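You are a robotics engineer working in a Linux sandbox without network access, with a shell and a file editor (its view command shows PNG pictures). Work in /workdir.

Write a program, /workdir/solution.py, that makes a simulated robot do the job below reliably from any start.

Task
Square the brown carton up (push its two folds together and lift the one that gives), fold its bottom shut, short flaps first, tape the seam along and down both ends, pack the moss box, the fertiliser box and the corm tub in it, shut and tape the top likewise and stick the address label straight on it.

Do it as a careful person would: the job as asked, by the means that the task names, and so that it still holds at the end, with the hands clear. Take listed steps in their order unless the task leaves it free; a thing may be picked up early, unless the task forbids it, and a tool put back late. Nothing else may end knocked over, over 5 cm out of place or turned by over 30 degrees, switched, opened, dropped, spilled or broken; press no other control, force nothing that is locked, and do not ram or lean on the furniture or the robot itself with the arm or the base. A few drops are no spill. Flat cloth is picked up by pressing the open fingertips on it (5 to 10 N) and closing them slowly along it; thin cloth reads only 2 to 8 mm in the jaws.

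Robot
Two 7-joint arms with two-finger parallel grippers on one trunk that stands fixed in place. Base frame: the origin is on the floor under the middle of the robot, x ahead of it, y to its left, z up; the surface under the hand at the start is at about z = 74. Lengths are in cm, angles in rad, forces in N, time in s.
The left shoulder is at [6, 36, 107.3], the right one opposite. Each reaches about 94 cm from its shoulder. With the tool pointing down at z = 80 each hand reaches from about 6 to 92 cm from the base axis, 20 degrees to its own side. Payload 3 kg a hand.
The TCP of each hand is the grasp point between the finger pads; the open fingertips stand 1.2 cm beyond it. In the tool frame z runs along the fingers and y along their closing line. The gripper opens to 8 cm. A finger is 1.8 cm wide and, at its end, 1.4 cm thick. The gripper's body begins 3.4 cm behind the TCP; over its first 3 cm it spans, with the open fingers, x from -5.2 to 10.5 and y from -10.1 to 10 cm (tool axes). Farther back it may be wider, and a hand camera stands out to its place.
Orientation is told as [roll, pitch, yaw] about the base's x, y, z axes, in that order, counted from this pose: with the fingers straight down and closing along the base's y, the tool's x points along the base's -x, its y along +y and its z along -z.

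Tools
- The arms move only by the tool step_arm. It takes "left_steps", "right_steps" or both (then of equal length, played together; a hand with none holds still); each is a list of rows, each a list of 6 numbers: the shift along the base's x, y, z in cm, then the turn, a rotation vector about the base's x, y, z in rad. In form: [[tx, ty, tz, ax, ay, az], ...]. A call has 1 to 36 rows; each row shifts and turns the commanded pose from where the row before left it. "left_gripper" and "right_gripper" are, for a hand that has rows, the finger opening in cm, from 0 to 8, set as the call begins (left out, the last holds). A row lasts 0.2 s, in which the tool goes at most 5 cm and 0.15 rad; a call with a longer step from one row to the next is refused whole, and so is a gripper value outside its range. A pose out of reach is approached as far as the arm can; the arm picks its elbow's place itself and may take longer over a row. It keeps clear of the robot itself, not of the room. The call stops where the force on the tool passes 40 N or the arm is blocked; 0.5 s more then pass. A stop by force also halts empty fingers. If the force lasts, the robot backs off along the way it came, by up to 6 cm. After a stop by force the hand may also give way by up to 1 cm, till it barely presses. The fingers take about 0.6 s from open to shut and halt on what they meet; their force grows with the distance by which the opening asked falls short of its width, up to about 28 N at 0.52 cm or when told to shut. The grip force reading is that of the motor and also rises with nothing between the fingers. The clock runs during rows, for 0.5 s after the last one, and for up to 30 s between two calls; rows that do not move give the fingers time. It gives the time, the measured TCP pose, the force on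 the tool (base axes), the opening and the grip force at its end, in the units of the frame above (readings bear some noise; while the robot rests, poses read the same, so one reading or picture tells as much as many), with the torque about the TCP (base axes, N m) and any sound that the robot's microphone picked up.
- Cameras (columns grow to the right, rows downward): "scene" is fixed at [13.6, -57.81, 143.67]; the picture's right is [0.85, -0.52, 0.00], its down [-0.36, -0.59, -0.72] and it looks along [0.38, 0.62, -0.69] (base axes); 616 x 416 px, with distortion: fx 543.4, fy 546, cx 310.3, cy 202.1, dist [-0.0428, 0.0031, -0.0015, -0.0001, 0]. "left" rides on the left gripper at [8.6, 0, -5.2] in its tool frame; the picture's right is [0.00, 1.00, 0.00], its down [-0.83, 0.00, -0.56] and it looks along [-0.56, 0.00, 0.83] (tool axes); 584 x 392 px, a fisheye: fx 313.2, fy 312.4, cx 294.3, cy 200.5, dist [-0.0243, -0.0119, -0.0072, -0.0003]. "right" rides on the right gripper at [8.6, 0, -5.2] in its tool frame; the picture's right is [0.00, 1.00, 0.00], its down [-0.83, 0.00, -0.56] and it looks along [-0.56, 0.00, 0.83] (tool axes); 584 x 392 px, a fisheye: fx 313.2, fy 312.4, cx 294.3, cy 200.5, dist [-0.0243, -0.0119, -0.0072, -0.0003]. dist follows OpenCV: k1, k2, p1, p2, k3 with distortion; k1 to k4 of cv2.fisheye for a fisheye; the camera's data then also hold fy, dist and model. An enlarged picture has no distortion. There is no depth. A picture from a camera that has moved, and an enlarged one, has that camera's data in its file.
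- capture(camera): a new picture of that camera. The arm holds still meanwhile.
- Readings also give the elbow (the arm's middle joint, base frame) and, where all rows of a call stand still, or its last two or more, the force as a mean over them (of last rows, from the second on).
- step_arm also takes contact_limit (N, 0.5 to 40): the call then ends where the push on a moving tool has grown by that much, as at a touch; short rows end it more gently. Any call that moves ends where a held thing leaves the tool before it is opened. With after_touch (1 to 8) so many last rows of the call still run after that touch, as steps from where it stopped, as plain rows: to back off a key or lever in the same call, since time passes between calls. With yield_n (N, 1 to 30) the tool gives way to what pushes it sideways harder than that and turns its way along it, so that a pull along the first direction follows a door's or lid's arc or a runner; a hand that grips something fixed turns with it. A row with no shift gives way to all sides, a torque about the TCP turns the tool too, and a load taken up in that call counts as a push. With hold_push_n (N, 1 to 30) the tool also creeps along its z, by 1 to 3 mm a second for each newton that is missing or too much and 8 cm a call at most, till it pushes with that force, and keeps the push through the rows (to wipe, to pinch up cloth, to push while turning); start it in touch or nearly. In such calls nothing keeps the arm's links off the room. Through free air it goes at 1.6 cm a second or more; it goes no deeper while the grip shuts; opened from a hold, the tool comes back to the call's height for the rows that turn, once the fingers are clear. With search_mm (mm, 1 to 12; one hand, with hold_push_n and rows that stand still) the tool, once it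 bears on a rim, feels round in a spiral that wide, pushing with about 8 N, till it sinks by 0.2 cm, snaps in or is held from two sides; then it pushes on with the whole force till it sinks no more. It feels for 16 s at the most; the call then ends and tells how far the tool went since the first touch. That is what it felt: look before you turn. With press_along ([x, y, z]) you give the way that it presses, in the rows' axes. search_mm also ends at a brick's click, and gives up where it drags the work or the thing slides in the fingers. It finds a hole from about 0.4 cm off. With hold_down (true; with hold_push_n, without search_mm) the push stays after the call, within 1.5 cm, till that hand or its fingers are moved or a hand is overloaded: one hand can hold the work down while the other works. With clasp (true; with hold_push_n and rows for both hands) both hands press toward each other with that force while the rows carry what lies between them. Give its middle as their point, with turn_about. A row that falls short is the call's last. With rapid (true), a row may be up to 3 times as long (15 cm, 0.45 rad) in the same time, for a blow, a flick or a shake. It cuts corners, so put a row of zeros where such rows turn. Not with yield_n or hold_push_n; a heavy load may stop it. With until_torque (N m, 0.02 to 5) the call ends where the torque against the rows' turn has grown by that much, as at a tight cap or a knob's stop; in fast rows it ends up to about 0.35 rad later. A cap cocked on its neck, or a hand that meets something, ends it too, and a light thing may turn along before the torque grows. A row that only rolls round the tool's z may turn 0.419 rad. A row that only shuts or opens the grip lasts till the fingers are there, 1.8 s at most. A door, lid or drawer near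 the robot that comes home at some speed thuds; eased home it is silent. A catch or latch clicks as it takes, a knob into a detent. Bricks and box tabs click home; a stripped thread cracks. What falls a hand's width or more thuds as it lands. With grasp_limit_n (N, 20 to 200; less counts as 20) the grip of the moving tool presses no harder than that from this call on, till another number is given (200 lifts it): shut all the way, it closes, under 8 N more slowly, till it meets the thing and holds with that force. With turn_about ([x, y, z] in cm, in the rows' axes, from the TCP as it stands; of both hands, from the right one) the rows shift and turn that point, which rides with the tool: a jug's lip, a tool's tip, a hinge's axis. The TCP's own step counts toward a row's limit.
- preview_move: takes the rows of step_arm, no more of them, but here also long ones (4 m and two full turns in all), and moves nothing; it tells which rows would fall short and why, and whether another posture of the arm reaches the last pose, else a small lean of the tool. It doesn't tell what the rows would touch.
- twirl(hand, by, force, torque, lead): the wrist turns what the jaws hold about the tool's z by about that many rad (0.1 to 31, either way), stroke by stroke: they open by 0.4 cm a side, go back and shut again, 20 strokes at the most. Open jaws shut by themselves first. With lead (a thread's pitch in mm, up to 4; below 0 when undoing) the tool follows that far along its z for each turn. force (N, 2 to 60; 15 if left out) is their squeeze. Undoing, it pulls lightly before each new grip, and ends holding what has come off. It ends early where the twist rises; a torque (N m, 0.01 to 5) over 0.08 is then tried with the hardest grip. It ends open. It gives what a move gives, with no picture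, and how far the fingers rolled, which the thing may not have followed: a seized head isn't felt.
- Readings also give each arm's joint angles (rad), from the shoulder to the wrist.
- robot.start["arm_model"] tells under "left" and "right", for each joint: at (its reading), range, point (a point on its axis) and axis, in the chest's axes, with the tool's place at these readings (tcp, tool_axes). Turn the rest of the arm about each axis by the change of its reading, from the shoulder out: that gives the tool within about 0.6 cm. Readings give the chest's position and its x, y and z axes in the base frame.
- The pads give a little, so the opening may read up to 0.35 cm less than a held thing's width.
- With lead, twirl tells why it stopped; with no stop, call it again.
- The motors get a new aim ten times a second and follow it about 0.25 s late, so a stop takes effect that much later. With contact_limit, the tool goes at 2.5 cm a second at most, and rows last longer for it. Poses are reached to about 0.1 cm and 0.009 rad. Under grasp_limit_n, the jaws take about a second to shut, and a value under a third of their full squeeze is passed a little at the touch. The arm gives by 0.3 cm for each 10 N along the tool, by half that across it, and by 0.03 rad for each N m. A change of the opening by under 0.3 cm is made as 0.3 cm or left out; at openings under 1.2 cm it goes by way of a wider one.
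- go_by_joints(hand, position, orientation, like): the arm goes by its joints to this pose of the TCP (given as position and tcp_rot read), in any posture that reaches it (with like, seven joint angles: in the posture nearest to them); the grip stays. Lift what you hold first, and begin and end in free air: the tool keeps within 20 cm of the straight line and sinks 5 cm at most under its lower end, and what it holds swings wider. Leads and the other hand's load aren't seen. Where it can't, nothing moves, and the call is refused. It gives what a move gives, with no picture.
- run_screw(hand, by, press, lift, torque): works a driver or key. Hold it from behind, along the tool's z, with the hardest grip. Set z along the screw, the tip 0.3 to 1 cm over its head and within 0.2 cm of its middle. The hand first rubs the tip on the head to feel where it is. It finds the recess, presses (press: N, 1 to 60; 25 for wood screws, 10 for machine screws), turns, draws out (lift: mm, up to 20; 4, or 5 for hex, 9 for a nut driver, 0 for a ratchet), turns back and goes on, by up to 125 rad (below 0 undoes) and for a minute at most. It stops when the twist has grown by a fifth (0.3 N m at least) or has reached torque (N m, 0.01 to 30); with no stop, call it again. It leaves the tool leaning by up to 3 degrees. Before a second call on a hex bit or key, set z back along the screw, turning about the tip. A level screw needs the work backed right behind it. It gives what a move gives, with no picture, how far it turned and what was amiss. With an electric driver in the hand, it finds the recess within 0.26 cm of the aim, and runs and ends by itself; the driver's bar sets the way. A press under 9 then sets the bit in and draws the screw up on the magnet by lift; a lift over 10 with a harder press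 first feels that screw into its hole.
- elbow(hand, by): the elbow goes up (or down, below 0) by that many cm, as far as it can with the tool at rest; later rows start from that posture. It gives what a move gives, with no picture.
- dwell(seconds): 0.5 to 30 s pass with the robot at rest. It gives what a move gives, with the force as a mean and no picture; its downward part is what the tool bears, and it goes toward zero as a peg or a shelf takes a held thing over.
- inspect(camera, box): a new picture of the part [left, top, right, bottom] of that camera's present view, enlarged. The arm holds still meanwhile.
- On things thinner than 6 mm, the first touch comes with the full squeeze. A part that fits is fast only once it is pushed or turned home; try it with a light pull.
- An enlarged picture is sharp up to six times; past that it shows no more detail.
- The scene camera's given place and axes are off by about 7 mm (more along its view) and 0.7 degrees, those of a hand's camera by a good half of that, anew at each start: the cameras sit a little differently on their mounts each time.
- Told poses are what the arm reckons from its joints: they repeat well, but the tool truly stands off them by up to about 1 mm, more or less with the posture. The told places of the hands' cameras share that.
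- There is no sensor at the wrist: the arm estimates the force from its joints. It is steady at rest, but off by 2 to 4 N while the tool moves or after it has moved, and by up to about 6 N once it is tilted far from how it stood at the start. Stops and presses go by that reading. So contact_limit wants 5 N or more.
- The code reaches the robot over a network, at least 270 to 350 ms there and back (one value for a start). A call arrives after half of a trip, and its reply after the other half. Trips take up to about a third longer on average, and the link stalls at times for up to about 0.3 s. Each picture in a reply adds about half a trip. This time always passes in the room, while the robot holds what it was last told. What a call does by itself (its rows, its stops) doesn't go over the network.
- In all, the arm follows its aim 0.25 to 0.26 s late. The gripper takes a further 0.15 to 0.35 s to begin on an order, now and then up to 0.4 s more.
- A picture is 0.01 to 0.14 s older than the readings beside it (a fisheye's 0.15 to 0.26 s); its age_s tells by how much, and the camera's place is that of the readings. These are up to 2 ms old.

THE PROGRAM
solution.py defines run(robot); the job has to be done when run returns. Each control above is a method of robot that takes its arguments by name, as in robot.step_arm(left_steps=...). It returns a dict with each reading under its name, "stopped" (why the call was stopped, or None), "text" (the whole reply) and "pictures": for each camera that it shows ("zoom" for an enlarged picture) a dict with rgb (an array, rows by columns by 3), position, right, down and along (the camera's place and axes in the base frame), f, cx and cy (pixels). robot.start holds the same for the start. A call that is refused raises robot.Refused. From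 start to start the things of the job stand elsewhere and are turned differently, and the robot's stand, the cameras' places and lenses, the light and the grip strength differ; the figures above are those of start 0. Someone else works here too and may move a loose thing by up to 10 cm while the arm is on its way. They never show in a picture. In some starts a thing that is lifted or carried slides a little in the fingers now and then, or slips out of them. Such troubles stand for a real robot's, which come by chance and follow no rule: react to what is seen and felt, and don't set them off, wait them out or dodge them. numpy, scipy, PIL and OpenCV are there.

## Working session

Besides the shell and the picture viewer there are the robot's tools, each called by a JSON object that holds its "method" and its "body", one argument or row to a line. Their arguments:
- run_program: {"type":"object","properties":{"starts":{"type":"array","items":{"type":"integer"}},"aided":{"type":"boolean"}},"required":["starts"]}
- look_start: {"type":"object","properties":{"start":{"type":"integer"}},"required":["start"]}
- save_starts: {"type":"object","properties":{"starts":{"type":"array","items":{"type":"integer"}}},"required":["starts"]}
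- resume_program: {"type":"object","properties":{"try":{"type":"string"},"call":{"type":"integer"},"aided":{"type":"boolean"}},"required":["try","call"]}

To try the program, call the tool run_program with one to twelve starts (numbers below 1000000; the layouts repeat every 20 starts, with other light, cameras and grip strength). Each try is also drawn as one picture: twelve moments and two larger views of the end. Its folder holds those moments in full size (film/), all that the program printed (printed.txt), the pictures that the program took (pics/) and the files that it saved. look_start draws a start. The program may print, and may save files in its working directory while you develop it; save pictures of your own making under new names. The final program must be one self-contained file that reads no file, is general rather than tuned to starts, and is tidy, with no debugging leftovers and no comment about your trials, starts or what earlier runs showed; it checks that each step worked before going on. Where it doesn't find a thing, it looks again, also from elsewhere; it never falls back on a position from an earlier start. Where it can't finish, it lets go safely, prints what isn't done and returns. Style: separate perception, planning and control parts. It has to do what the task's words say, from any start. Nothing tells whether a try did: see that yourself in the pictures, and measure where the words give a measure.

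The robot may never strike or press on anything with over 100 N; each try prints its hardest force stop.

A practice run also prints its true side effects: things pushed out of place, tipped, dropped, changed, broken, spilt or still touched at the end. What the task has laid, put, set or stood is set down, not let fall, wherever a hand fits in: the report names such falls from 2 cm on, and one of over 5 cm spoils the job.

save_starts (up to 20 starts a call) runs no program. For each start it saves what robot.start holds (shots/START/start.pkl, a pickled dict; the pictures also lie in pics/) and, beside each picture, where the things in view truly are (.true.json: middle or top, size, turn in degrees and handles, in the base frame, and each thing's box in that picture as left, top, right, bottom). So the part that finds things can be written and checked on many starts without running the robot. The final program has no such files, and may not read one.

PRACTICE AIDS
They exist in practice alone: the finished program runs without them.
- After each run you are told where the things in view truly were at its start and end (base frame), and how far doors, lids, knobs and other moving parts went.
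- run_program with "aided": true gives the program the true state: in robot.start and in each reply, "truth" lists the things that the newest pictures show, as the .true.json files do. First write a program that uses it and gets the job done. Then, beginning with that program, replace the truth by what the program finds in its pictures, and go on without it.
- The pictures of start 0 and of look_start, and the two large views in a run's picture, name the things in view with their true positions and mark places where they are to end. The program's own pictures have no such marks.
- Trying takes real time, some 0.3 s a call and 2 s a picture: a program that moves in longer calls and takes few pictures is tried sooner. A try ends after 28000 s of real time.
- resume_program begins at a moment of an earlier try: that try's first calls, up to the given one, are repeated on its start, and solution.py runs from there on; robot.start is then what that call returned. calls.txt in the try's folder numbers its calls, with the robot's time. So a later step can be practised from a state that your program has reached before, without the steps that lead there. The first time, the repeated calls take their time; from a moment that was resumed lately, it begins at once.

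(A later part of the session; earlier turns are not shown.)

```bash
cd /workdir; cat src/34_layout.py src/40_hands.py /tmp/lib.py /tmp/survey.py
```

```text
# ======================================================================================
# Planning: where on the bench to work
# ======================================================================================

@dataclass
class Stroke:
    """Poses that one hand goes through, for trying a place out."""
    hand: str
    posture: str
    poses: list
    load: np.ndarray = field(default_factory=lambda: np.zeros((0, 4)))

    def balls(self):
        tool = np.vstack([PALM_BALLS, finger_balls(5.0), self.load])
        return np.vstack([placed(tool, pose) for pose in self.poses])


def paired(left, right, pairs):
    return [Stroke(hand, posture, [pair[k] for pair in pairs]) for k, (hand, posture) in enumerate(zip(HANDS, (left, right)))]


def squaring_strokes(flat):
    """Groups of strokes; those of one group go on at the same time."""
    pairs, lying = opening_pairs(flat, 33.0), squared(flat)
    return [paired("flat left", "flat right", [(fold_stop(flat, -1), fold_lift(flat, 34, 0.9))] + pairs[4::2]),
            [Stroke("right", "flat right", [wall_arc(flat, 33.0, 135)])],
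            [Stroke("left", "stand up", [backed(stand_pose(lying, lying, 0), back) for back in (5, 0)])]]


def closing_strokes(carton):
    tape = [tape_poses(carton, part) for part in (TAPE_START + TAPE_CORNER[-1:], TAPE_ALONG + TAPE_DOWN[1::2] + TAPE_DOWN[-1:])]
    return [paired("end left", "end right", [short_flap_pair(carton, *at) for at in ((-25, 3, 60), (120, 3, 46))]),
            [Stroke("left", "near side", [near_flap_pose(carton, angle) for angle in (-60, 0, 94)]),
             Stroke("right", "far side", [short_flap_holder(carton, 0)] + [far_flap_pose(carton, a) for a in (-57, 97)])],
            [Stroke("left", "hold shut", [seam_holder(carton, 0, tilt) for tilt in (52, 32, 12)]),
             Stroke("right", "tape", tape[0], GUN_BALLS)],
            [Stroke("left", "end left", [end_holder(carton, 0)]), Stroke("right", "tape", tape[1], GUN_BALLS)]]


def turning_strokes(carton):
    lying, upright = replace(carton, stance="lying"), replace(carton, stance="upright")
    pairs = [clasp_pair(carton, lying, part, width, 0.3) for part, width in ((0, 13), (0, 10), (0.5, 10), (1, 10), (1, 13))]
    return [paired("clasp left", "clasp right", pairs),
            [Stroke("left", "stand up", [backed(stand_pose(lying, upright, 0), 5)]
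                    + [stand_pose(lying, upright, part, 2) for part in (0.5, 1)])]]


def filling_strokes(carton):
    spot = label_spot(carton)
    return [paired("spread left", "far side", [spread_pair(carton, angle) for angle in (22, -40, -100)]),
            [Stroke("left", "pack, camera left", [pack_pose(carton, 4, z) for z in (100, 80)])],
            [Stroke("left", "pack, camera right", [pack_pose(carton, -4, z) for z in (100, 80)])],
            [Stroke("left", "lay label", [label_lay(spot)]), Stroke("right", "press label", [label_press(spot, 2.9, 0)])]]


def bottom_strokes(place):
    carton = Carton(place.x, place.y, place.yaw, "on flaps")
    return closing_strokes(carton) + turning_strokes(carton)


def top_strokes(place):
    carton = Carton(place.x, place.y, place.yaw, "upright")
    return filling_strokes(carton) + closing_strokes(carton)


def gun_taking(place, gun, stance):
    holder = seam_holder(Carton(place.x, place.y, place.yaw, stance), 0, 12)
    return [Stroke("left", "hold shut", [holder]), Stroke("right", "overhead", [gun_grip(gun, h) for h in (0, 20)])]


def reach_merit(planner, groups):
    """The least comfort of the arms over the groups of strokes."""
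    least, loads = 9.0, dict(planner.load)
    for group in groups:
        partner = None
        for stroke in group:
            planner.load[stroke.hand] = stroke.load
            q, merit = planner.follow(stroke.hand, stroke.poses, vec(*POSTURE[stroke.posture]), partner)
            least = min(least, merit)
            partner = None if q is None else planner.balls(stroke.hand, q)
    planner.load = loads
    return least


def at_places(balls, places):
    """Balls given in a thing's own axes, for each place (x, y, yaw)."""
    c, s = np.cos(np.radians(places[:, 2:])), np.sin(np.radians(places[:, 2:]))
    x, y, z, radius = balls.T
    return np.stack(np.broadcast_arrays(places[:, :1] + c * x - s * y, places[:, 1:2] + s * x + c * y, z, radius), -1)


def rim_balls(length, width, z):
    corners = np.array([[-length, -width], [length, -width], [length, width], [-length, width]]) / 2
    return np.array([ball for a, b in zip(corners, np.roll(corners, 1, axis=0))
                     for ball in row_of_balls((*a, z), (*b, z), 0.3, 12)])


# ======================================================================================
# Control: the hands
# ======================================================================================

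class Hands:
    """Moves the two arms and keeps their latest readings."""

    def __init__(self, robot):
        self.robot = robot
        self.reading = robot.start
        self.planner = Planner(robot.start)
        self.aim = {hand: self.pose(hand) for hand in HANDS}
        self.sounds = []

    def pose(self, hand):
        turn = Rotation.from_euler("xyz", self.reading[hand + "_tcp_rot"]).as_matrix()
        return vec(*self.reading[hand + "_position"]), turn @ TOOL_DOWN

    def joints(self, hand):
        return vec(*self.reading[hand + "_joint angles"])

    def force(self, hand):
        return vec(*self.reading[hand + "_ft_force"])

    def opening(self, hand):
        return self.reading[hand + "_opening"]

    def balls(self, hand):
        return self.planner.balls(hand, self.joints(hand))

    def _note(self, reply):
        self.reading = reply
        for hand in HANDS:
            self.planner.opening[hand] = self.opening(hand)
        for line in reply["text"].splitlines():
            if line.startswith("heard:"):
                self.sounds += [word.strip() for word in line[len("heard:"):].split(",")]

    def wait(self, seconds):
        self._note(self.robot.dwell(seconds=seconds))

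    def _rows(self, paths, step, turn):
        rows = {hand: [] for hand in paths}
        paths = {hand: [self.aim[hand]] + path for hand, path in paths.items()}
        for i in range(max(map(len, paths.values())) - 1):
            legs = {}
            for hand, path in paths.items():
                a, b = path[min(i, len(path) - 1)], path[min(i + 1, len(path) - 1)]
                legs[hand] = np.r_[b[0] - a[0], turn_between(a[1], b[1])]
            size = max(max(np.linalg.norm(leg[:3]) / step, np.linalg.norm(leg[3:]) / turn) for leg in legs.values())
            count = max(1, math.ceil(size - 1e-6))
            for hand, leg in legs.items():
                rows[hand] += [(leg / count).tolist()] * count
        return rows

    def move(self, paths, step=4.0, turn=0.13, grip=None, **options):
        """Plays {hand: poses} together; step (cm) and turn (rad) are the most for one row.

        With a contact_limit it tells whether the hand touched something.
        """
        rows = self._rows(paths, step, turn)
        if grip is not None:
            options.update({hand + "_gripper": grip for hand in paths})
        for first in range(0, len(next(iter(rows.values()))), 36):
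            steps = {hand + "_steps": rows[hand][first:first + 36] for hand in rows}
            self._note(self.robot.step_arm(**steps, **options))
            if self.reading["stopped"]:
                self.aim.update({hand: self.pose(hand) for hand in paths})
                if "contact_limit" in options:
                    return True
                raise Trouble("a move was stopped: " + self.reading["stopped"])
        for hand, path in paths.items():
            self.aim[hand], (position, axes) = path[-1], self.pose(hand)
            give = 1.2 + np.linalg.norm(self.force(hand)) / 15
            twist = np.linalg.norm(turn_between(axes, path[-1][1]))
            if np.linalg.norm(position - path[-1][0]) > give or twist > 0.1:
                self.aim[hand] = self.pose(hand)
                raise Trouble("the %s hand fell short of its aim" % hand)
        return False

    def go(self, hand, *poses, **options):
        return self.move({hand: list(poses)}, **options)

    def both(self, *pairs, **options):
        """Plays (left pose, right pose) pairs."""
        return self.move({hand: [pair[k] for pair in pairs] for k, hand in enumerate(HANDS)}, **options)

    def grip(self, hand, opening, **options):
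        self.go(hand, *[self.aim[hand]] * 6, grip=opening, **options)

    def travel(self, hand, poses, posture=None):
        """Goes round all obstacles to the first pose, in a posture that suits the poses after it too."""
        planner, start, partner = self.planner, self.joints(hand), self.balls(other(hand))
        seeds = [start] if posture is None else [vec(*posture), start]
        for goal in planner.postures(hand, poses, seeds, partner)[:3]:
            corners = planner.gap(hand, goal, partner) > -0.5 and planner.route(hand, start, goal, partner)
            if corners:
                break
        else:
            raise Trouble("no way found for the %s arm" % hand)
        for a, b in zip(corners, corners[1:]):
            for q in planner.legs(hand, a, b):
                self._swing(hand, q)
        self.go(hand, poses[0])

    def _swing(self, hand, q):
        arm = self.planner.arms[hand]
        position, axes = arm.pose(q)
        angles = Rotation.from_matrix(axes @ TOOL_DOWN.T).as_euler("xyz")
        try:
            self._note(self.robot.go_by_joints(hand=hand, position=position.tolist(),
                                               orientation=angles.tolist(), like=q.tolist()))
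        except self.robot.Refused:
            start = self.joints(hand)
            count = int(np.abs(q - start).max() / 0.12) + 2
            self.go(hand, *[arm.pose(between) for between in np.linspace(start, q, count)[1:]])
            return
        self.aim[hand] = self.pose(hand)
        if self.reading["stopped"]:
            raise Trouble("a move was stopped: " + self.reading["stopped"])

    def shoot(self, hand):
        """A picture from the hand's camera, with what is needed to place it."""
        picture = self.robot.capture(camera=hand)["pictures"][hand]
        return Shot(hand, picture, self.pose(hand), self.opening(hand), self.balls(other(hand)))


import pickle,sys,time,glob,os
for f in sorted(glob.glob('/workdir/src/*.py')): exec(compile(open(f).read(),f,'exec'))
def survey(s):
    shots,T=pickle.load(open(f'/workdir/runs/059_start{s}/survey.pkl','rb')); return [Shot(**x) for x in shots],T
SS=[0,1,2,8,13,14,17,19]
def tile(ims,cols,sc=1,out='/tmp/a.png'):
    ims=[cv2.resize(i if i.ndim==3 else np.dstack([i]*3),None,fx=sc,fy=sc,interpolation=cv2.INTER_AREA) for i in ims]
    h=max(i.shape[0] for i in ims); w=max(i.shape[1] for i in ims)
    ims=[np.pad(i,((0,h-i.shape[0]),(0,w-i.shape[1]),(0,0))) for i in ims]
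    while len(ims)%cols: ims.append(ims[0]*0)
    cv2.imwrite(out,np.vstack([np.hstack(ims[i:i+cols]) for i in range(0,len(ims),cols)])[:,:,::-1])
def sviews(s):
    shots,T=survey(s)
    if not os.path.exists(f'/tmp/mm{s}.pkl'): pickle.dump(find_mounts(shots),open(f'/tmp/mm{s}.pkl','wb'))
    m=pickle.load(open(f'/tmp/mm{s}.pkl','rb')); tt={h:table_tints([x for x in shots if x.hand==h]) for h in HANDS}
    return [View(x,m[x.hand],tt[x.hand]) for x in shots],T
def err(th,c,yaw,per=180):
    if th is None: return '      NONE      '
    d=vec(th.x,th.y,0)-c; e=heading(yaw); return '%5.2f %5.2f %4.1f'%(d@e,d@across(e),wrap(th.yaw-yaw,per))
@dataclass
class Shot:
    hand: str
    picture: dict
    tool: tuple
    opening: float
    partner: np.ndarray

import pickle
def log(*a):
    with open('log.txt','a') as f: print(*a,file=f)
OVERHEAD=(0,0,0,2.2,0,1,0)
SURVEY=[((50,-3,116),(48,0,74),-30),((42,4,112),(66,-6,76),25),((60,8,114),(52,0,74),70),((58,20,112),(62,-6,74),-70),((36,18,118),(42,14,74),0)]
def run(robot):
    h=Hands(robot)
    h.planner.boxes={'near':upright_box(60,-10,0,80,200,17),'far':upright_box(98,-10,0,50,200,27)}
    last={}
    def pose(hand,eye,t,yaw):
        sg=1 if hand=='left' else -1
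        m=lambda p:vec(p[0],-10+sg*(p[1]+10),p[2])
        return view_pose(m(eye),m(t),heading(sg*yaw))
    shots=[]; truth={}
    try:
        h.travel('right',[pose('right',*SURVEY[-1])],OVERHEAD)
        for hand in HANDS:
            for s in (SURVEY if hand=='left' else SURVEY[::-1]):
                h.travel(hand,[pose(hand,*s)],OVERHEAD)
                rep=robot.capture(camera=hand)
                shots.append(dict(hand=hand,picture=rep['pictures'][hand],tool=h.pose(hand),opening=h.opening(hand),partner=h.balls(other(hand))))
                for x in rep['truth']: truth[x['name']+('' if 'pot' not in x['name'] and 'post' not in x['name'] else str(x['centre']))]=x
    except Trouble as e: log('TROUBLE',e)
    pickle.dump((shots,truth),open('survey.pkl','wb'))
```

```bash
cd /workdir; cat dev/p1.py dev/g.py dev/r2.py
```

```text
def lean(axis, d): return rot(axis, math.radians(d))
def cpose(b, tag='', name=None, cams=('left','right')):
    T = tru(b, tag, cams=cams, name=name); g = lambda n: T.get('brown carton '+n)
    e = t = None
    for n,s in (('front top flap',1),('front bottom flap',-1),('back top flap',-1),('back bottom flap',1)):
        if g(n): e = s*unit(g(n)['axis']); break
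    for n in ('left wall','right wall','back wall'):
        if g(n): t = -unit(g(n)['axis'])
    n = np.cross(e,t)
    if g('left wall') and g('right wall'): m = (V(*g('left wall')['centre'])+V(*g('right wall')['centre']))/2
    elif 'brown carton' in T and g('back wall'): m = (V(*T['brown carton']['centre'])+V(*g('back wall')['centre']))/2
    elif g('back wall'): m = V(*g('back wall')['centre'])-6.675*n
    else: m = V(*T['brown carton']['centre'])+6.675*n
    print('   m', np.round(m,2), 'e', np.round(e,2), 't', np.round(t,2))
    return m, e, t
def drag(b, c, e, c2, e2):
    def P(c,e,z): 
        R = frame_zx(-Z,-e); return (c-6*e+(z+1.05)*Z,R),(c+16*e+(z+1.45)*Z,R)
    def go(ps,**k): return b.move(left=[p[0] for p in ps], right=[p[1] for p in ps], **k)
    go([P(c,e,14)],lg=5,rg=5); go([P(c,e,2)],v=2); go([P(c,e,1.2)],v=0.3)
    go([P(c,e,0.6)],v=0.15); print('drag', b.force('left'), b.force('right'))
    go([P(c2,e2,0.6)],v=1,w=0.05); print('drag', b.force('left'), b.force('right'))
    go([P(c2,e2,6)],v=2)
def square(b, c, e, top=133):
    a = np.cross(Z,e)
    R0 = frame_zx(-Z, -e)
    RLf = lambda t: lean(a,-t)@R0
    RR = lean(a, 4)@R0
    le = lambda R: R@V(-0.85,0,1.2)
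    re = RR@V(0.85,0,1.2)
    O = c - 10*e
    def L(s, t=4, z=0.25): return (O+s*e+z*Z-le(RLf(t)), RLf(t))
    def Rr(s, z): return (O+s*e+z*Z-re, RR)
    b.move(left=L(-1,z=6), right=Rr(34,6), lg=3, rg=3)
    b.move(left=L(-1,z=2), right=Rr(34,2), v=2)
    b.move(left=[L(-1),L(-0.1)], right=[Rr(34,.9),Rr(33.3,.9)], v=0.3)
    b.move(right=Rr(30,.9), v=0.15, contact_limit=6)
    w = (b.cmd['right'][0]+re-O)@e; print('touch at', w)
    def rep(tag):
        r = b.pose('right')[0]+re-O
        tru(b,tag+' %.2f %.2f'%(r@e,r[2]), cams=('right',))
    def both(t, pre, tl=4, zl=0.25, dz=0.1):
        t = math.radians(t)
        return L(-0.1+13*(1-math.cos(t))+pre/2, tl, zl), Rr(w-pre/2, 0.35+dz+13*math.sin(t))
    def go(ps, **k): b.move(left=[p[0] for p in ps], right=[p[1] for p in ps], **k)
    go([both(2,1.4)], v=0.2)
    go([both(8,1.4)], v=0.3); rep('a8')
    go([both(12,1.4),both(20,1.1),both(30,.8,4,.35),both(40,.7,10,.7),both(50,.5,17,.9)], v=0.7); rep('a50')
    go([both(60,.3,23,1.05),both(70,.2,27,1.15),both(79,.1,27,1.15)], v=0.7, w=0.06); rep('a79')
    s0 = 13*(1-math.cos(math.radians(79)))
    def arc(t, dn=0):
        t = math.radians(t); return Rr(w-13+s0+13*math.cos(t), 0.45+13*math.sin(t)-dn)
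    b.move(right=arc(79,.6), v=0.2); rep('dn')
    p,R = b.cmd['left']
    b.move(left=[(p-1*e+1*Z,R),(p-5*e+20*Z,R),(p-14*e+25*Z,R0)], v=2)
    b.move(right=[arc(t,.55) for t in (90,100)]+[arc(110,.3),arc(120,0),arc(128,-.1)], v=1); rep('a128')
    b.move(right=[arc(138,-.15)], v=0.15, contact_limit=8); rep('top')
    b.move(right=[arc(t,-.15) for t in (130,120,110,100,90)], v=1); rep('b90')
    p = b.cmd['right'][0]
    b.move(right=[(p+1*e+1*Z,RR),(p+3*e+14*Z,RR)], v=1.5)
LIKE = {'left':[0.3,0.4,0.3,2.2,1.6,0.7,0.7], 'right':[0.3,0.5,-0.6,2.3,1.3,1.4,0.4]}
def side(i, p, tau, sw=0, edge=0.85, ax=None):
    t=math.radians(tau); R=frame_zx(math.sin(t)*i-math.cos(t)*Z, math.cos(t)*i+math.sin(t)*Z)
    if sw: R = lean(ax,sw)@R
    return p-R@V(edge,0,1.2),R
def go2(b, ps, **k): return b.move(left=[p[0] for p in ps], right=[p[1] for p in ps], **k)
def to_sides(b, m, e):
    for h,i in (('left',e),('right',-e)):
        p = m-20*i; p[2]=108
        b.joints(h,*side(i,p,55),like=LIKE[h])
def turn(b, m, e, half0, half1, off, sgn, m2, e2, sw0=45):
    """half0/half1: (half depth, half height) before; off: clasp point (forward, up) from m; sgn +1 tips away from robot"""
    f = np.cross(Z,e)
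    def P(mm, ee, ang, w, sw):
        ff = np.cross(Z,ee); Q = lean(-ee, sgn*ang)
        p = mm + Q@(off[0]*ff+off[1]*Z)
        return side(ee,p-w*ee,63,sgn*sw,ax=-ee), side(-ee,p+w*ee,63,sgn*sw,ax=-ee)
    hi = m+0; hi[2] = 100
    go2(b,[P(hi,e,0,13,-sw0),P(m,e,0,13,-sw0)],lg=5,rg=5, v=3)
    go2(b,[P(m,e,0,11,-sw0)],v=1); go2(b,[P(m,e,0,9.85,-sw0)],v=0.2)
    cpose(b,'clasp')
    path=[]
    for ang in range(0,91,10):
        k=ang/90; r=math.radians(ang); mm=m+(m2-m)*k; ee=unit(e+(e2-e)*k)
        mm[2]=74+half0[1]*math.cos(r)+half0[0]*math.sin(r)+0.8
        path.append(P(mm,ee,ang,9.85,ang-sw0))
    go2(b,path,v=1.5,w=0.1); cpose(b,'turned',name='turned')
    mm[2]=74+half0[0]+0.05
    go2(b,[P(mm,e2,90,9.85,90-sw0)],v=0.2); cpose(b,'down')
    go2(b,[P(mm,e2,90,10.8,90-sw0)],v=0.3); go2(b,[P(mm,e2,90,13,90-sw0)],v=1)
    hi = mm+0; hi[2]=100
    go2(b,[P(hi,e2,90,14,45-0*sw0),P(hi,e2,90,14,0)])
def flap_pose(h, i, half, ang, r, tau, shift=0):
    a=math.radians(ang); t=math.radians(tau)
    p = h-half*i + r*(math.sin(a)*i+math.cos(a)*Z) + 0.35*(-math.cos(a)*i+math.sin(a)*Z) + shift*np.cross(Z,i)
    return side(i,p,tau,edge=-0.85 if ang>90-tau else 0.85)
def short_flaps(b, m, e, a0=-25):
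    h = m+4.2*Z
    P = lambda *a: [flap_pose(h,i,10,*a) for i in (e,-e)]
    go2(b,[P(a0,4.5,60)],lg=4,rg=4, v=2)
    go2(b,[P(0,4,60),P(20,3.6,56),P(40,3,52),P(60,2.7,50),P(90,2.4,48),P(120,2.3,46)],v=0.5)
    go2(b,[P(150,2.3,44)],v=0.15); b.last=b.r.dwell(seconds=8)
    go2(b,[P(100,2.3,44),[(p-5*R[:,2]+2*Z,R) for p,R in P(100,2.3,44)]],v=0.5)
    go2(b,[[side(i,h-18*i+18*Z,50) for i in (e,-e)]])
def spin(P): return P[0], P[1]@np.diag([-1.,-1,1])
def long_flaps(b, m, e, a0=-25):
    h = m+4.55*Z; f=np.cross(Z,e)
    P = lambda a,r: [flap_pose(h,f,6.5,a,r,55,shift=1.5), spin(flap_pose(h,-f,6.5,a,r,20,shift=1.5))]
    l,r = P(a0,5)
    b.joints('right',r[0]+V(2,-8,14),r[1],like=[0.2,0.3,0,1.8,0,1.5,-3.0])
    b.joints('left',l[0]+V(-3,4,12),l[1],like=[1.0,0.1,0.3,2.4,-1.4,1.0,-0.8]); b.show()
    go2(b,[[(l[0]+5*Z,l[1]),(r[0]+5*Z,r[1])],P(a0,5)],v=2,lg=7,rg=7)
    go2(b,[P(0,5),P(15,4.7)],v=0.5)
    for a,r in ((25,4.5),(35,4.2),(50,3.8),(80,3),(95,3)):
        go2(b,[P(a,r)],v=0.3); tru(b,'l%d'%a,cams=('left',))
    b.last=b.r.dwell(seconds=6); tru(b,'l92',cams=('left','right','scene'),name='l92')
    go2(b,[P(60,3.4),P(20,5),P(-10,12)],v=1)
def stand(b, m, e, m2, e2, foot=4.9):
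    def P(k, back=0, lift=0):
        ang=90*k; r=math.radians(ang); ee=unit(e+(e2-e)*k); f=np.cross(Z,ee); Q=lean(-ee,ang)
        mm=m+(m2-m)*k; mm[2]=74+6.85*math.cos(r)+foot*math.sin(r)+lift
        R=Q@lean(-ee,-60)@frame_zy(-Z,ee)
        return mm+Q@(-10.17*ee-9.7*f+2*Z)-back*R[:,2], R
    p,R=P(0,5); travel(b,'left',p+V(0,4,14),R,[1.1,0.3,0.3,2.3,-1.6,1.1,-0.5]); b.move(left=(p,R),lg=3,v=3)
    b.move(left=P(0,3),v=2); b.move(left=P(0),v=1)
    b.move(left=P(0),lg=0); b.last=b.r.dwell(seconds=1)
    b.move(left=[P(k/9,lift=min(3,k)) for k in range(1,10)],v=1.5,w=0.08); cpose(b,'k',cams=('left',))
    b.move(left=P(1,lift=0.6),v=1); b.move(left=P(1,lift=0.05),v=0.2)
    b.move(left=[P(1)]*4,lg=3); b.move(left=P(1,10),v=2)
GU=-5.0
def take_gun(b):
    b.joints('right',V(50,-42,104),R_DOWN,like=[0,0,0,2.2,0,1,0])
    G = tru(b,'gun',cams=('right',))['green tape gun']
    g = V(*G['centre']); u = dirv(G['yaw']); v = np.cross(Z,u)
    P = g + GU*u - 1.8*v; R = frame_zx(-Z, -u)
    b.move(right=(P+8*Z,R), rg=6)
    b.move(right=(P+1*Z,R), v=2); b.move(right=(P,R), v=0.4)
    b.move(right=(P,R), rg=0); b.last=b.r.dwell(seconds=1)
    b.move(right=(P+18*Z,R), v=1); b.move(right=(P+32*Z,R), v=2); b.last=b.r.dwell(seconds=1); guntruth(b,'lift', name='g2')
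    guntruth(b,'lift','scene')
def clasp_turn(b, m, e, m2, e2, tau=83, sw0=60, off=(-4,2.5), w0=9.95):
    def P(k, w, lift=0):
        ang=90*k; r=math.radians(ang); ee=unit(e+(e2-e)*k); f=np.cross(Z,ee); Q=lean(-ee,ang)
        mm=m+(m2-m)*k; mm[2]=74+11.05*math.cos(r)+6.85*math.sin(r)+lift
        p=mm+Q@(off[0]*f+off[1]*Z)
        return side(ee,p-w*ee,tau,ang-sw0,ax=-ee), side(-ee,p+w*ee,tau,ang-sw0,ax=-ee)
    for k,h in enumerate(('left','right')):
        travel(b,h,*P(0,15,12)[k],like=([0.3,0.5,0.3,2.3,2.2,1.2,-0.9],[0.1,0.5,-0.5,2.4,1.4,1.8,-0.8])[k])
    go2(b,[P(0,13)],lg=5,rg=5,v=3); go2(b,[P(0,11)],v=1); go2(b,[P(0,w0)],v=0.2); say(b,'clasp')
    go2(b,[P(0,w0,1.5)],v=0.5); cpose(b,'up',cams=('scene',))
    go2(b,[P(k/9,w0,1.5) for k in range(1,10)],v=1.5,w=0.1); cpose(b,'turned',cams=('scene',),name='turned')
    go2(b,[P(1,w0,0.3)],v=0.3); cpose(b,'down',cams=('scene',))
    go2(b,[P(1,10.8,0.3)],v=0.3); go2(b,[P(1,13,0.3)],v=1); go2(b,[P(1,15,18)],v=3)
def spread(b, m, e):
    h = m+4.55*Z; f=np.cross(Z,e)
    def P(a,r,tau,up=0):
        a=math.radians(a); out=[]
        for i in (f,-f):
            p=h-6.5*i+r*(math.sin(a)*i+math.cos(a)*Z)+0.2*(math.cos(a)*i-math.sin(a)*Z)+up*Z
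            out.append(spin(side(i,p,tau,edge=-0.85)))
        return out
    l,r=P(22,5.4,30,8)
    travel(b,'right',r[0]+V(2,-3,4),r[1],[0.2,0.3,0,1.8,0,1.5,-3.0])
    travel(b,'left',l[0]+V(-3,3,4),l[1],[1.0,0.1,0.3,2.4,-1.0,1.0,-0.0])
    go2(b,[P(22,5.4,30,4)],v=2,lg=5,rg=5); go2(b,[P(22,5.4,30)],v=1); cpose(b,'in',name='s0',cams=('scene','left','right'))
    go2(b,[P(0,5,28),P(-20,5,22),P(-40,5,15)],v=0.5); cpose(b,'-40',cams=('scene',))
    go2(b,[P(-60,5,8),P(-80,5,0),P(-100,5,0)],v=0.5); cpose(b,'-100',cams=('scene',),name='s1')
    b.last=b.r.dwell(seconds=5)
    go2(b,[P(-70,5,5),P(-40,5,10),P(-30,6,15,3)],v=1); cpose(b,'rest',cams=('scene',))
    l,r=b.cmd['left'],b.cmd['right']
    b.move(left=(l[0]+V(-3,6,12),l[1]),right=(r[0]+V(0,-10,12),r[1]))
def pack(b, name, m, e, s, cam, width, height, floor, like):
    T=tru(b,'goods',cams=('left',))
    if name not in T:
        travel(b,'left',V(55,14,104),R_DOWN,[0.3,0,0,2.2,0,1,0.3]); T=tru(b,'goods',cams=('left',))
    G=T[name]; print(G); g=V(*G['centre']); top=g[2]+height/2
    u=dirv(G['yaw']) if G['size'][0]>G['size'][1] else dirv(G['yaw']+90)
    if name=='corm tub': u=-X
    if u@V(-1,0.5,0)<0: u=-u
    R=frame_zx(-Z,u); p=V(g[0],g[1],top-0.1)
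    travel(b,'left',p+10*Z,R,[0.3,0,0,2.2,0,1,0.3]); b.move(left=(p+2*Z,R),lg=min(8,width+2.5),v=2); b.move(left=(p,R),v=0.5)
    b.move(left=(p,R),lg=0,grasp_limit_n=20); b.last=b.r.dwell(seconds=1); print('grip',b.last['left_opening'],b.last['left_grip_force'])
    b.move(left=[(p+2*Z,R)],v=0.7); b.move(left=(V(p[0],p[1],101),R),v=3); print('up',b.last['left_opening'],b.force('left'))
    R2=frame_zx(-Z,-cam*e); q=m+s*e
    at=lambda z,ds=0:(V(q[0],q[1],z)+ds*e,R2)
    travel(b,'left',*at(101,-cam*1),like); b.move(left=at(92,-cam*1),v=3); b.move(left=[at(86,-cam*1),at(83)],v=1); cpose(b,'83',cams=('left',))
    z=max(80.2,floor+height-0.1+0.15)
    b.move(left=at(z),v=0.3,contact_limit=25); T=tru(b,'low',cams=('left','scene'),name='low_'+name[:4]); print(b.last['left_position'],T.get(name))
    b.move(left=[b.cmd['left']]*5,lg=width+1.2); b.move(left=[at(86,-cam*0.5)],v=1);b.move(left=[at(101,-cam*1)],v=3); T=tru(b,'out',cams=('left',),name='out_'+name[:4]); print(T.get(name)); 
    return cpose(b,'out',cams=('left',))
def short2(b, m, e, ends=(121,106), a0=-25):
    h = m+4.2*Z
    P = lambda a,r,t: [flap_pose(h,i,10,min(a,lim),r,t) for i,lim in zip((e,-e),ends)]
    for k,hh in enumerate(('left','right')):
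        p,R=P(a0,4.5,60)[k]; travel(b,hh,p-4*R[:,2]+8*Z,R,LIKE[hh]); cpose(b,hh,cams=("scene",))
    go2(b,[P(a0,4.5,60)],lg=4,rg=4, v=2)
    go2(b,[P(0,4,60),P(20,3.6,56),P(40,3.3,52),P(60,3.3,50),P(90,3.3,50)],v=0.5)
    go2(b,[P(125,3.3,50)],v=0.2)
    b.last=b.r.dwell(seconds=6); cpose(b,'shut',cams=('left','right'),name='sh')
    go2(b,[P(90,3.3,50),P(50,3.3,50),[(p-3*R[:,2]+1*Z,R) for p,R in P(50,3.3,50)]],v=0.8)
    go2(b,[[side(i,h-20*i+16*Z,50) for i in (e,-e)]])
def push_pose(h,i,a,r,tau,flip=False,shift=0,half=6.5):
    A=math.radians(a); t=math.radians(tau); zt=math.sin(t)*i-math.cos(t)*Z; xt=math.cos(t)*i+math.sin(t)*Z
    along=math.sin(A)*i+math.cos(A)*Z; n=-math.cos(A)*i+math.sin(A)*Z
    p=h-half*i+shift*np.cross(Z,i)+0.35*n
    if a<-tau: p=p+6.5*along+(6.5-r)*zt-0.85*xt
    else: p=p+(r-0.85*(xt@along)*(xt@n<0)*max(0,-(xt@n)))*along+0.85*abs(xt@n)*n
    P=side(i,p,tau,edge=0)
    return spin(P) if flip else P
def long2(b, m, e, a0=-57):
    h = m+4.55*Z; f=np.cross(Z,e)
    A=lambda z,s=0,x=3: spin(side(-f,m+(4.2+0.35+z)*Z+x*f+s*e,18,edge=-0.85))
    B=lambda a,r,tau: push_pose(h,f,a,r,tau)
    p,R=B(a0-12,5,72); travel(b,'left',p-4*R[:,2]+2*Z,R,[1.0,0.1,0.3,2.4,-1.4,1.0,-0.8])
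    travel(b,'right',*A(12,0.2),[0.2,0.3,0,1.8,0,1.5,-3.0])
    b.move(right=A(5.5,0.2),rg=8,v=2); b.move(right=[A(3,0.2),A(1.5,0),A(-0.3)],v=0.4); cpose(b,'held',cams=('right','scene'),name='held')
    b.move(left=(p,R),lg=5,v=1.5)
    for a,r,t in ((a0/2,5,70),(0,5,70),(20,4.8,70),(45,4.5,70),(70,4.3,68),(94,4.2,64)):
        b.move(left=B(a,r,t),v=0.5); cpose(b,'b%d'%a,cams=('left',))
    b.move(left=(b.cmd['left'][0]-0.3*Z,b.cmd['left'][1]),v=0.2)
    b.move(right=A(8,0,4),v=1.5); cpose(b,'left holds',cams=('right',))
    C=lambda a,r,tau: push_pose(h,-f,a,r,tau,True,-3)
    p,R=C(a0,5,5); b.move(right=[(p+1.5*f+7*Z,R)],v=2,rg=5); b.move(right=(p+1.5*f,R),v=1)
    for a,r,t in ((a0,5,5),(a0*2/3,5,10),(a0/3,5,15),(0,5,20),(20,4.8,20),(45,4.5,20),(70,4.2,20),(90,4,20),(97,4,20)):
        b.move(right=C(a,r,t),v=0.5); cpose(b,'c%d'%a,cams=('right',))
    b.last=b.r.dwell(seconds=6); cpose(b,'both',cams=('left','right','scene'),name='both')
    b.move(left=[B(60,4.2,64),B(20,5,64),B(-10,12,55)],v=1); cpose(b,'rest',cams=('left','right'))
def setG(b,be,gu):
    be=math.radians(be); u=V(-math.cos(be),0,math.sin(be)); v=V(0,1,0)
    b.G=np.column_stack([u,v,np.cross(u,v)]); b.roller=(14.15-gu)*u-3.25*v
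def inhand(b, cams=('left','scene'), name=None, set=True):
    for cam in cams:
        rep = b.r.capture(camera=cam)
        if name: cv2.imwrite(name + '_'+cam+'.png', rep['pictures'][cam]['rgb'][:, :, ::-1])
        G = [x for x in rep['truth'] if 'tape gun' in x['name']]
        if G: break
    else: print('   no gun seen'); return
    G=G[0]
    p,R = b.pose('right'); c=(V(*G['centre'])-p)@R
    be=math.atan2(c[2],-c[0])
    if set: setG(b,math.degrees(be),-math.hypot(c[0],c[2]))
    print('   beta %.1f len %.2f vy %.2f'%(math.degrees(be),math.hypot(c[0],c[2]),c[1]), G['yaw'],G['tilt'],[ (x['name'],x) for x in rep['truth'] if 'tape' in x['name'] and 'gun' not in x['name']])
def gpose(b, roller, d, al):
    l=math.radians(al); u=-(math.cos(l)*Z+math.sin(l)*d); v=-(math.cos(l)*d-math.sin(l)*Z)
    R=np.column_stack([u,v,np.cross(u,v)])@b.G.T
    return roller-R@b.roller, R
def say(b,tag):
    L=b.last; print('  ',tag,'FR',L['right_ft_force'],'M',L['right_moment'],'op',L['right_opening'],'FL',L['left_ft_force'],[l for l in L['text'].split('\n') if 'sound' in l.lower() or 'hear' in l.lower()])
def under(i,p,tau):
    t=math.radians(tau); R=frame_zx(math.sin(t)*i-math.cos(t)*Z, -(math.cos(t)*i+math.sin(t)*Z))
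    return p-R@V(0.85,0,1.2),R
def pick_gun(b,gu=-4.2,be=17):
    travel(b,'right',V(50,-45,104),R_DOWN,[0,0,0,2.2,0,1,0])
    G = tru(b,'gun',cams=('right',))['green tape gun']
    g = V(*G['centre']); u = dirv(G['yaw']); v = np.cross(Z,u); t=math.radians(be)
    P = g + gu*u - 1.8*v; R = frame_zx(math.sin(t)*u-math.cos(t)*Z, -u)
    b.move(right=(P+8*Z,R), rg=4.5)
    b.move(right=(P+2*Z,R), v=2); b.move(right=(P,R), v=0.3); say(b,'at')
    b.move(right=(P,R), rg=0); b.last=b.r.dwell(seconds=1); say(b,'grip'); print(clear_now(b))
    b.move(right=(P+3*Z,R), v=0.5); say(b,'up')
    b.move(right=(P+22*Z,R), v=2); inhand(b,('right',),name='up')
def boxes16(b,m,e):
    b.pl=Planner(START); B=b.pl.boxes; f=np.cross(Z,e)
    B['c']=(m+2*Z,np.column_stack([e,f,Z]),V(10.5,7,7))
    B['l']=(V(80.7,-12.3,87.3),rz(-2)@ry(37),V(0.5,21,16.3))
    B['post']=(V(61.7,-59.5,83.2),np.eye(3),V(1.5,1.5,9.2)); B['pots']=(V(47,-60,79),np.eye(3),V(8,4,5)); B['feeder']=(V(67.2,18.3,77.7),np.eye(3),V(6.5,6.5,3.8))
def clear_now(b,h='right'):
    a=balls(b.pl.arm[h],jq(b,h),b.pl.load[h]); o='left'
    return ' '.join('%s%.1f'%(k,boxgap(a,x)) for k,x in b.pl.boxes.items() if k!='c')+' z%.1f'%(a[12:,2]-a[12:,3]).min()+' arms%.1f'%ballgap(a,balls(b.pl.arm[o],jq(b,o)))
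def tape(b,m,d):
    top=m+4.8*Z; f=np.cross(Z,d)
    P=lambda s,z,al=21: gpose(b,top+s*d+z*Z,d,al)
    i=rz(35)@f
    L=lambda z,s=5.0,o=0,t=52: under(i,top+s*d+z*Z-o*f,t)
    m2,d2=m,d
    p,R=b.cmd['right']; b.move(right=[(p+3*Z,R),(p+16*Z+3*f,R)],v=1.5); b.pl.boxes['c']=(top-4.8*Z,np.column_stack([d,f,Z]),V(10.5,7,5))
    travel(b,'right',V(50,-55,108),R_DOWN,[0,0,0,2.2,0,1,0])
    b.move(left=[L(-0.9,t=t) for t in (52,42,32,22,12)],v=1,w=0.06); say(b,'pivot'); cpose(b,'pivot',cams=('scene',))
    pick_gun(b); b.pl.load['right']=gunload(); print(clear_now(b))
    travel(b,'right',V(55,-58,112),b.cmd['right'][1],jq(b,'right'))
    b.move(left=[L(-0.9,t=t) for t in (22,32,42,52)],v=1,w=0.06); say(b,'pivot'); cpose(b,'pivot',cams=('scene',))
    travel(b,'right',*P(-15,7),[-0.1,0.7,0.5,1.2,0.4,2.4,0.2]); inhand(b,('right',),name='w'); print(clear_now(b))
    top=m2+4.8*Z; d=unit(d2*V(1,1,0)); f=np.cross(Z,d)
    b.move(right=[P(-14,-3.6)],v=2); b.move(right=[P(-12.3,-3.6)],v=1); print(clear_now(b))
    b.move(right=[P(-10.38,-3.6)],v=0.3); say(b,'wall')
    b.move(right=[P(-10.38,0)],v=0.3); say(b,'up')
    b.move(right=[P(-10.7,0.5),P(-10.5,0.95),P(-9.8,0.95),P(-5.5,0.95)],v=0.3); say(b,'corner'); print(clear_now(b))
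    p,R=b.cmd['left']
    b.move(left=[(p+3*Z,R)],v=0.6); cpose(b,'c',cams=('left','scene'))
    b.move(left=[(p+3*Z-6*f,R),(p+6*Z-14*f-14*d,R)],v=2)
    b.pl.boxes['c']=(top-4.8*Z,np.column_stack([d,f,Z]),V(10.5,7,6))
    L=lambda z,s=-7.5: side(d,top+s*d+z*Z,48,edge=-0.85)
    travel(b,'left',*L(8,-22),[0.3,0.4,0.3,2.2,1.6,0.7,0.7]); b.snap('left','l2')
    b.move(right=[P(6,0.95)],v=0.6); say(b,'top')
    b.move(left=[L(5,-14),L(2)],v=2,lg=7); b.move(left=[L(-0.7)],v=0.3); say(b,'hold'); print(clear_now(b))
    for s,z,al in ((8,1.0,35),(9.5,1.05,50),(10.3,1.05,60),(11.0,0.7,66),(11.3,0,70),(11.2,-1,70),(11.15,-2.5,70),(11.15,-5.2,70)):
        b.move(right=[P(s,z,al)],v=0.3,w=0.04); say(b,'s%g %g'%(s,z))
    print(clear_now(b)); b.snap('scene','s2')
    for al in (55,45,38,33,29,25):
        b.move(right=[P(11.45,-5.2,al)],v=0.5,w=0.04); say(b,'al%g'%al)
        if 'snap' in b.last['text']: break
    b.move(right=[P(13,-5.2,al),P(16,-3,25),P(17,5,25)],v=0.6); say(b,'off')
    b.move(left=[L(2),L(10,-16)],v=1.5)
def put_gun(b):
    g=V(51.8,-42.9,76.9); u=dirv(2); v=np.cross(Z,u); t=math.radians(18.6)
    p = g -4.17*u - 1.8*v; R = frame_zx(math.sin(t)*u-math.cos(t)*Z, -u)
    travel(b,'right',p+18*Z,R,[-0.34, -0.48, 0.12, 2.7, 0.22, 0.64, -0.42]); inhand(b,('right',))
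    b.move(right=(p+1.5*Z,R),v=2); b.move(right=(p-0.05*Z,R),v=0.2)
    b.move(right=[(p-0.05*Z,R)]*4,rg=4.5); b.move(right=(p+14*Z,R),v=2); b.pl.load['right']=None
def run(robot):
    try: main(Bot(robot), robot)
    except Abort: pass
def lab(b,tag,cams=('left',),name=None):
    for c in cams:
        rep=b.r.capture(camera=c)
        if c=='right': b.snap(c,name+'_'+c,[232,160,352,240])
        elif name: cv2.imwrite(name+'_'+c+'.png',rep['pictures'][c]['rgb'][:,:,::-1])
        for x in rep['truth']:
            if 'label' in x['name'] and 'feeder' not in x['name']: print('  ',tag,c,x['centre'],x['yaw'],x['tilt'],x['size'],x['foot_top_z'],np.round((V(*x['centre'])-b.pose('left')[0])@b.pose('left')[1],2))
    say(b,tag); print('     op',b.last['left_opening'])
def main(b, robot):
    m=V(50.2,-18.95,78.7); e=dirv(-94); f=np.cross(Z,e)
    boxes16(b,m,e); b.pl.boxes['c']=(m,np.column_stack([e,f,Z]),V(10.5,7,5))
    L=V(63.3,18,81.5); a=dirv(5); t=math.radians(40)
    R=frame_zx(math.cos(t)*a-math.sin(t)*Z, -np.cross(Z,a))
    tip=L-1.43*a-1.35*R[:,2]; p=tip-1.2*R[:,2]
    travel(b,'left',p-6*a+3*Z,R,[0.3,0.4,0.1,2.3,-2.3,0.5,-2.1])
    b.move(left=(p-3*a,R),lg=5,v=1.5); b.move(left=(p,R),v=0.5); lab(b,'at',('left',))
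    b.move(left=[(p,R)]*7,lg=0); lab(b,'grip',('left',),'b')
    b.move(left=[(p-1.5*a+1.5*Z,R)],v=0.3); lab(b,'2',('left',),'c')
    b.move(left=[(p-4*a+5*Z,R),(p-8*a+12*Z,R)],v=0.8); lab(b,'8',('left',))
    t=math.radians(46); R=frame_zx(math.cos(t)*e-math.sin(t)*Z, -f); top=m+4.8*Z-3.2*f
    p=top+1.43*e-5.4*R[:,2]
    travel(b,'left',p+10*Z,R,[0.8,0.5,0,2.0,1.6,0.6,-0.6]); lab(b,'over',('left',))
    P=lambda s,z: under(-e,top+s*e+z*Z,42)
    travel(b,'right',*P(9,9),[0.3,0.5,-0.6,2.3,1.3,1.4,-2.7]); 
    b.move(left=(p+3*Z,R),v=1.5); b.move(left=(p+1*Z,R),v=0.3); lab(b,'1',('left',),'d')
    b.move(left=(p+0.1*Z,R),v=0.2); lab(b,'0',('left',),'e'); print(clear_now(b))
    b.move(right=P(2.9,2),rg=2.5,v=1); print(clear_now(b)); b.move(right=P(2.9,-0.5),v=0.25); lab(b,'pressed',('left',),'f')
    b.move(left=[b.cmd['left']]*6,lg=1.5); lab(b,'open',('left',),'g')
    b.move(left=[(p-3*R[:,2],R)],v=0.3); lab(b,'back',('left',),'h')
    b.move(left=[(p-12*R[:,2],R)],v=1.5); lab(b,'back',('left',),'i')
    for s in (0,-2.9):
        b.move(right=[(b.cmd['right'][0]+1.5*Z,b.cmd['right'][1]),P(s,1.5)],v=0.7); b.move(right=P(s,-0.5),v=0.25); lab(b,'pressed',('left',))
    b.move(right=[P(s,2),P(8,12)],v=1); lab(b,'end',('left',),'j')
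```

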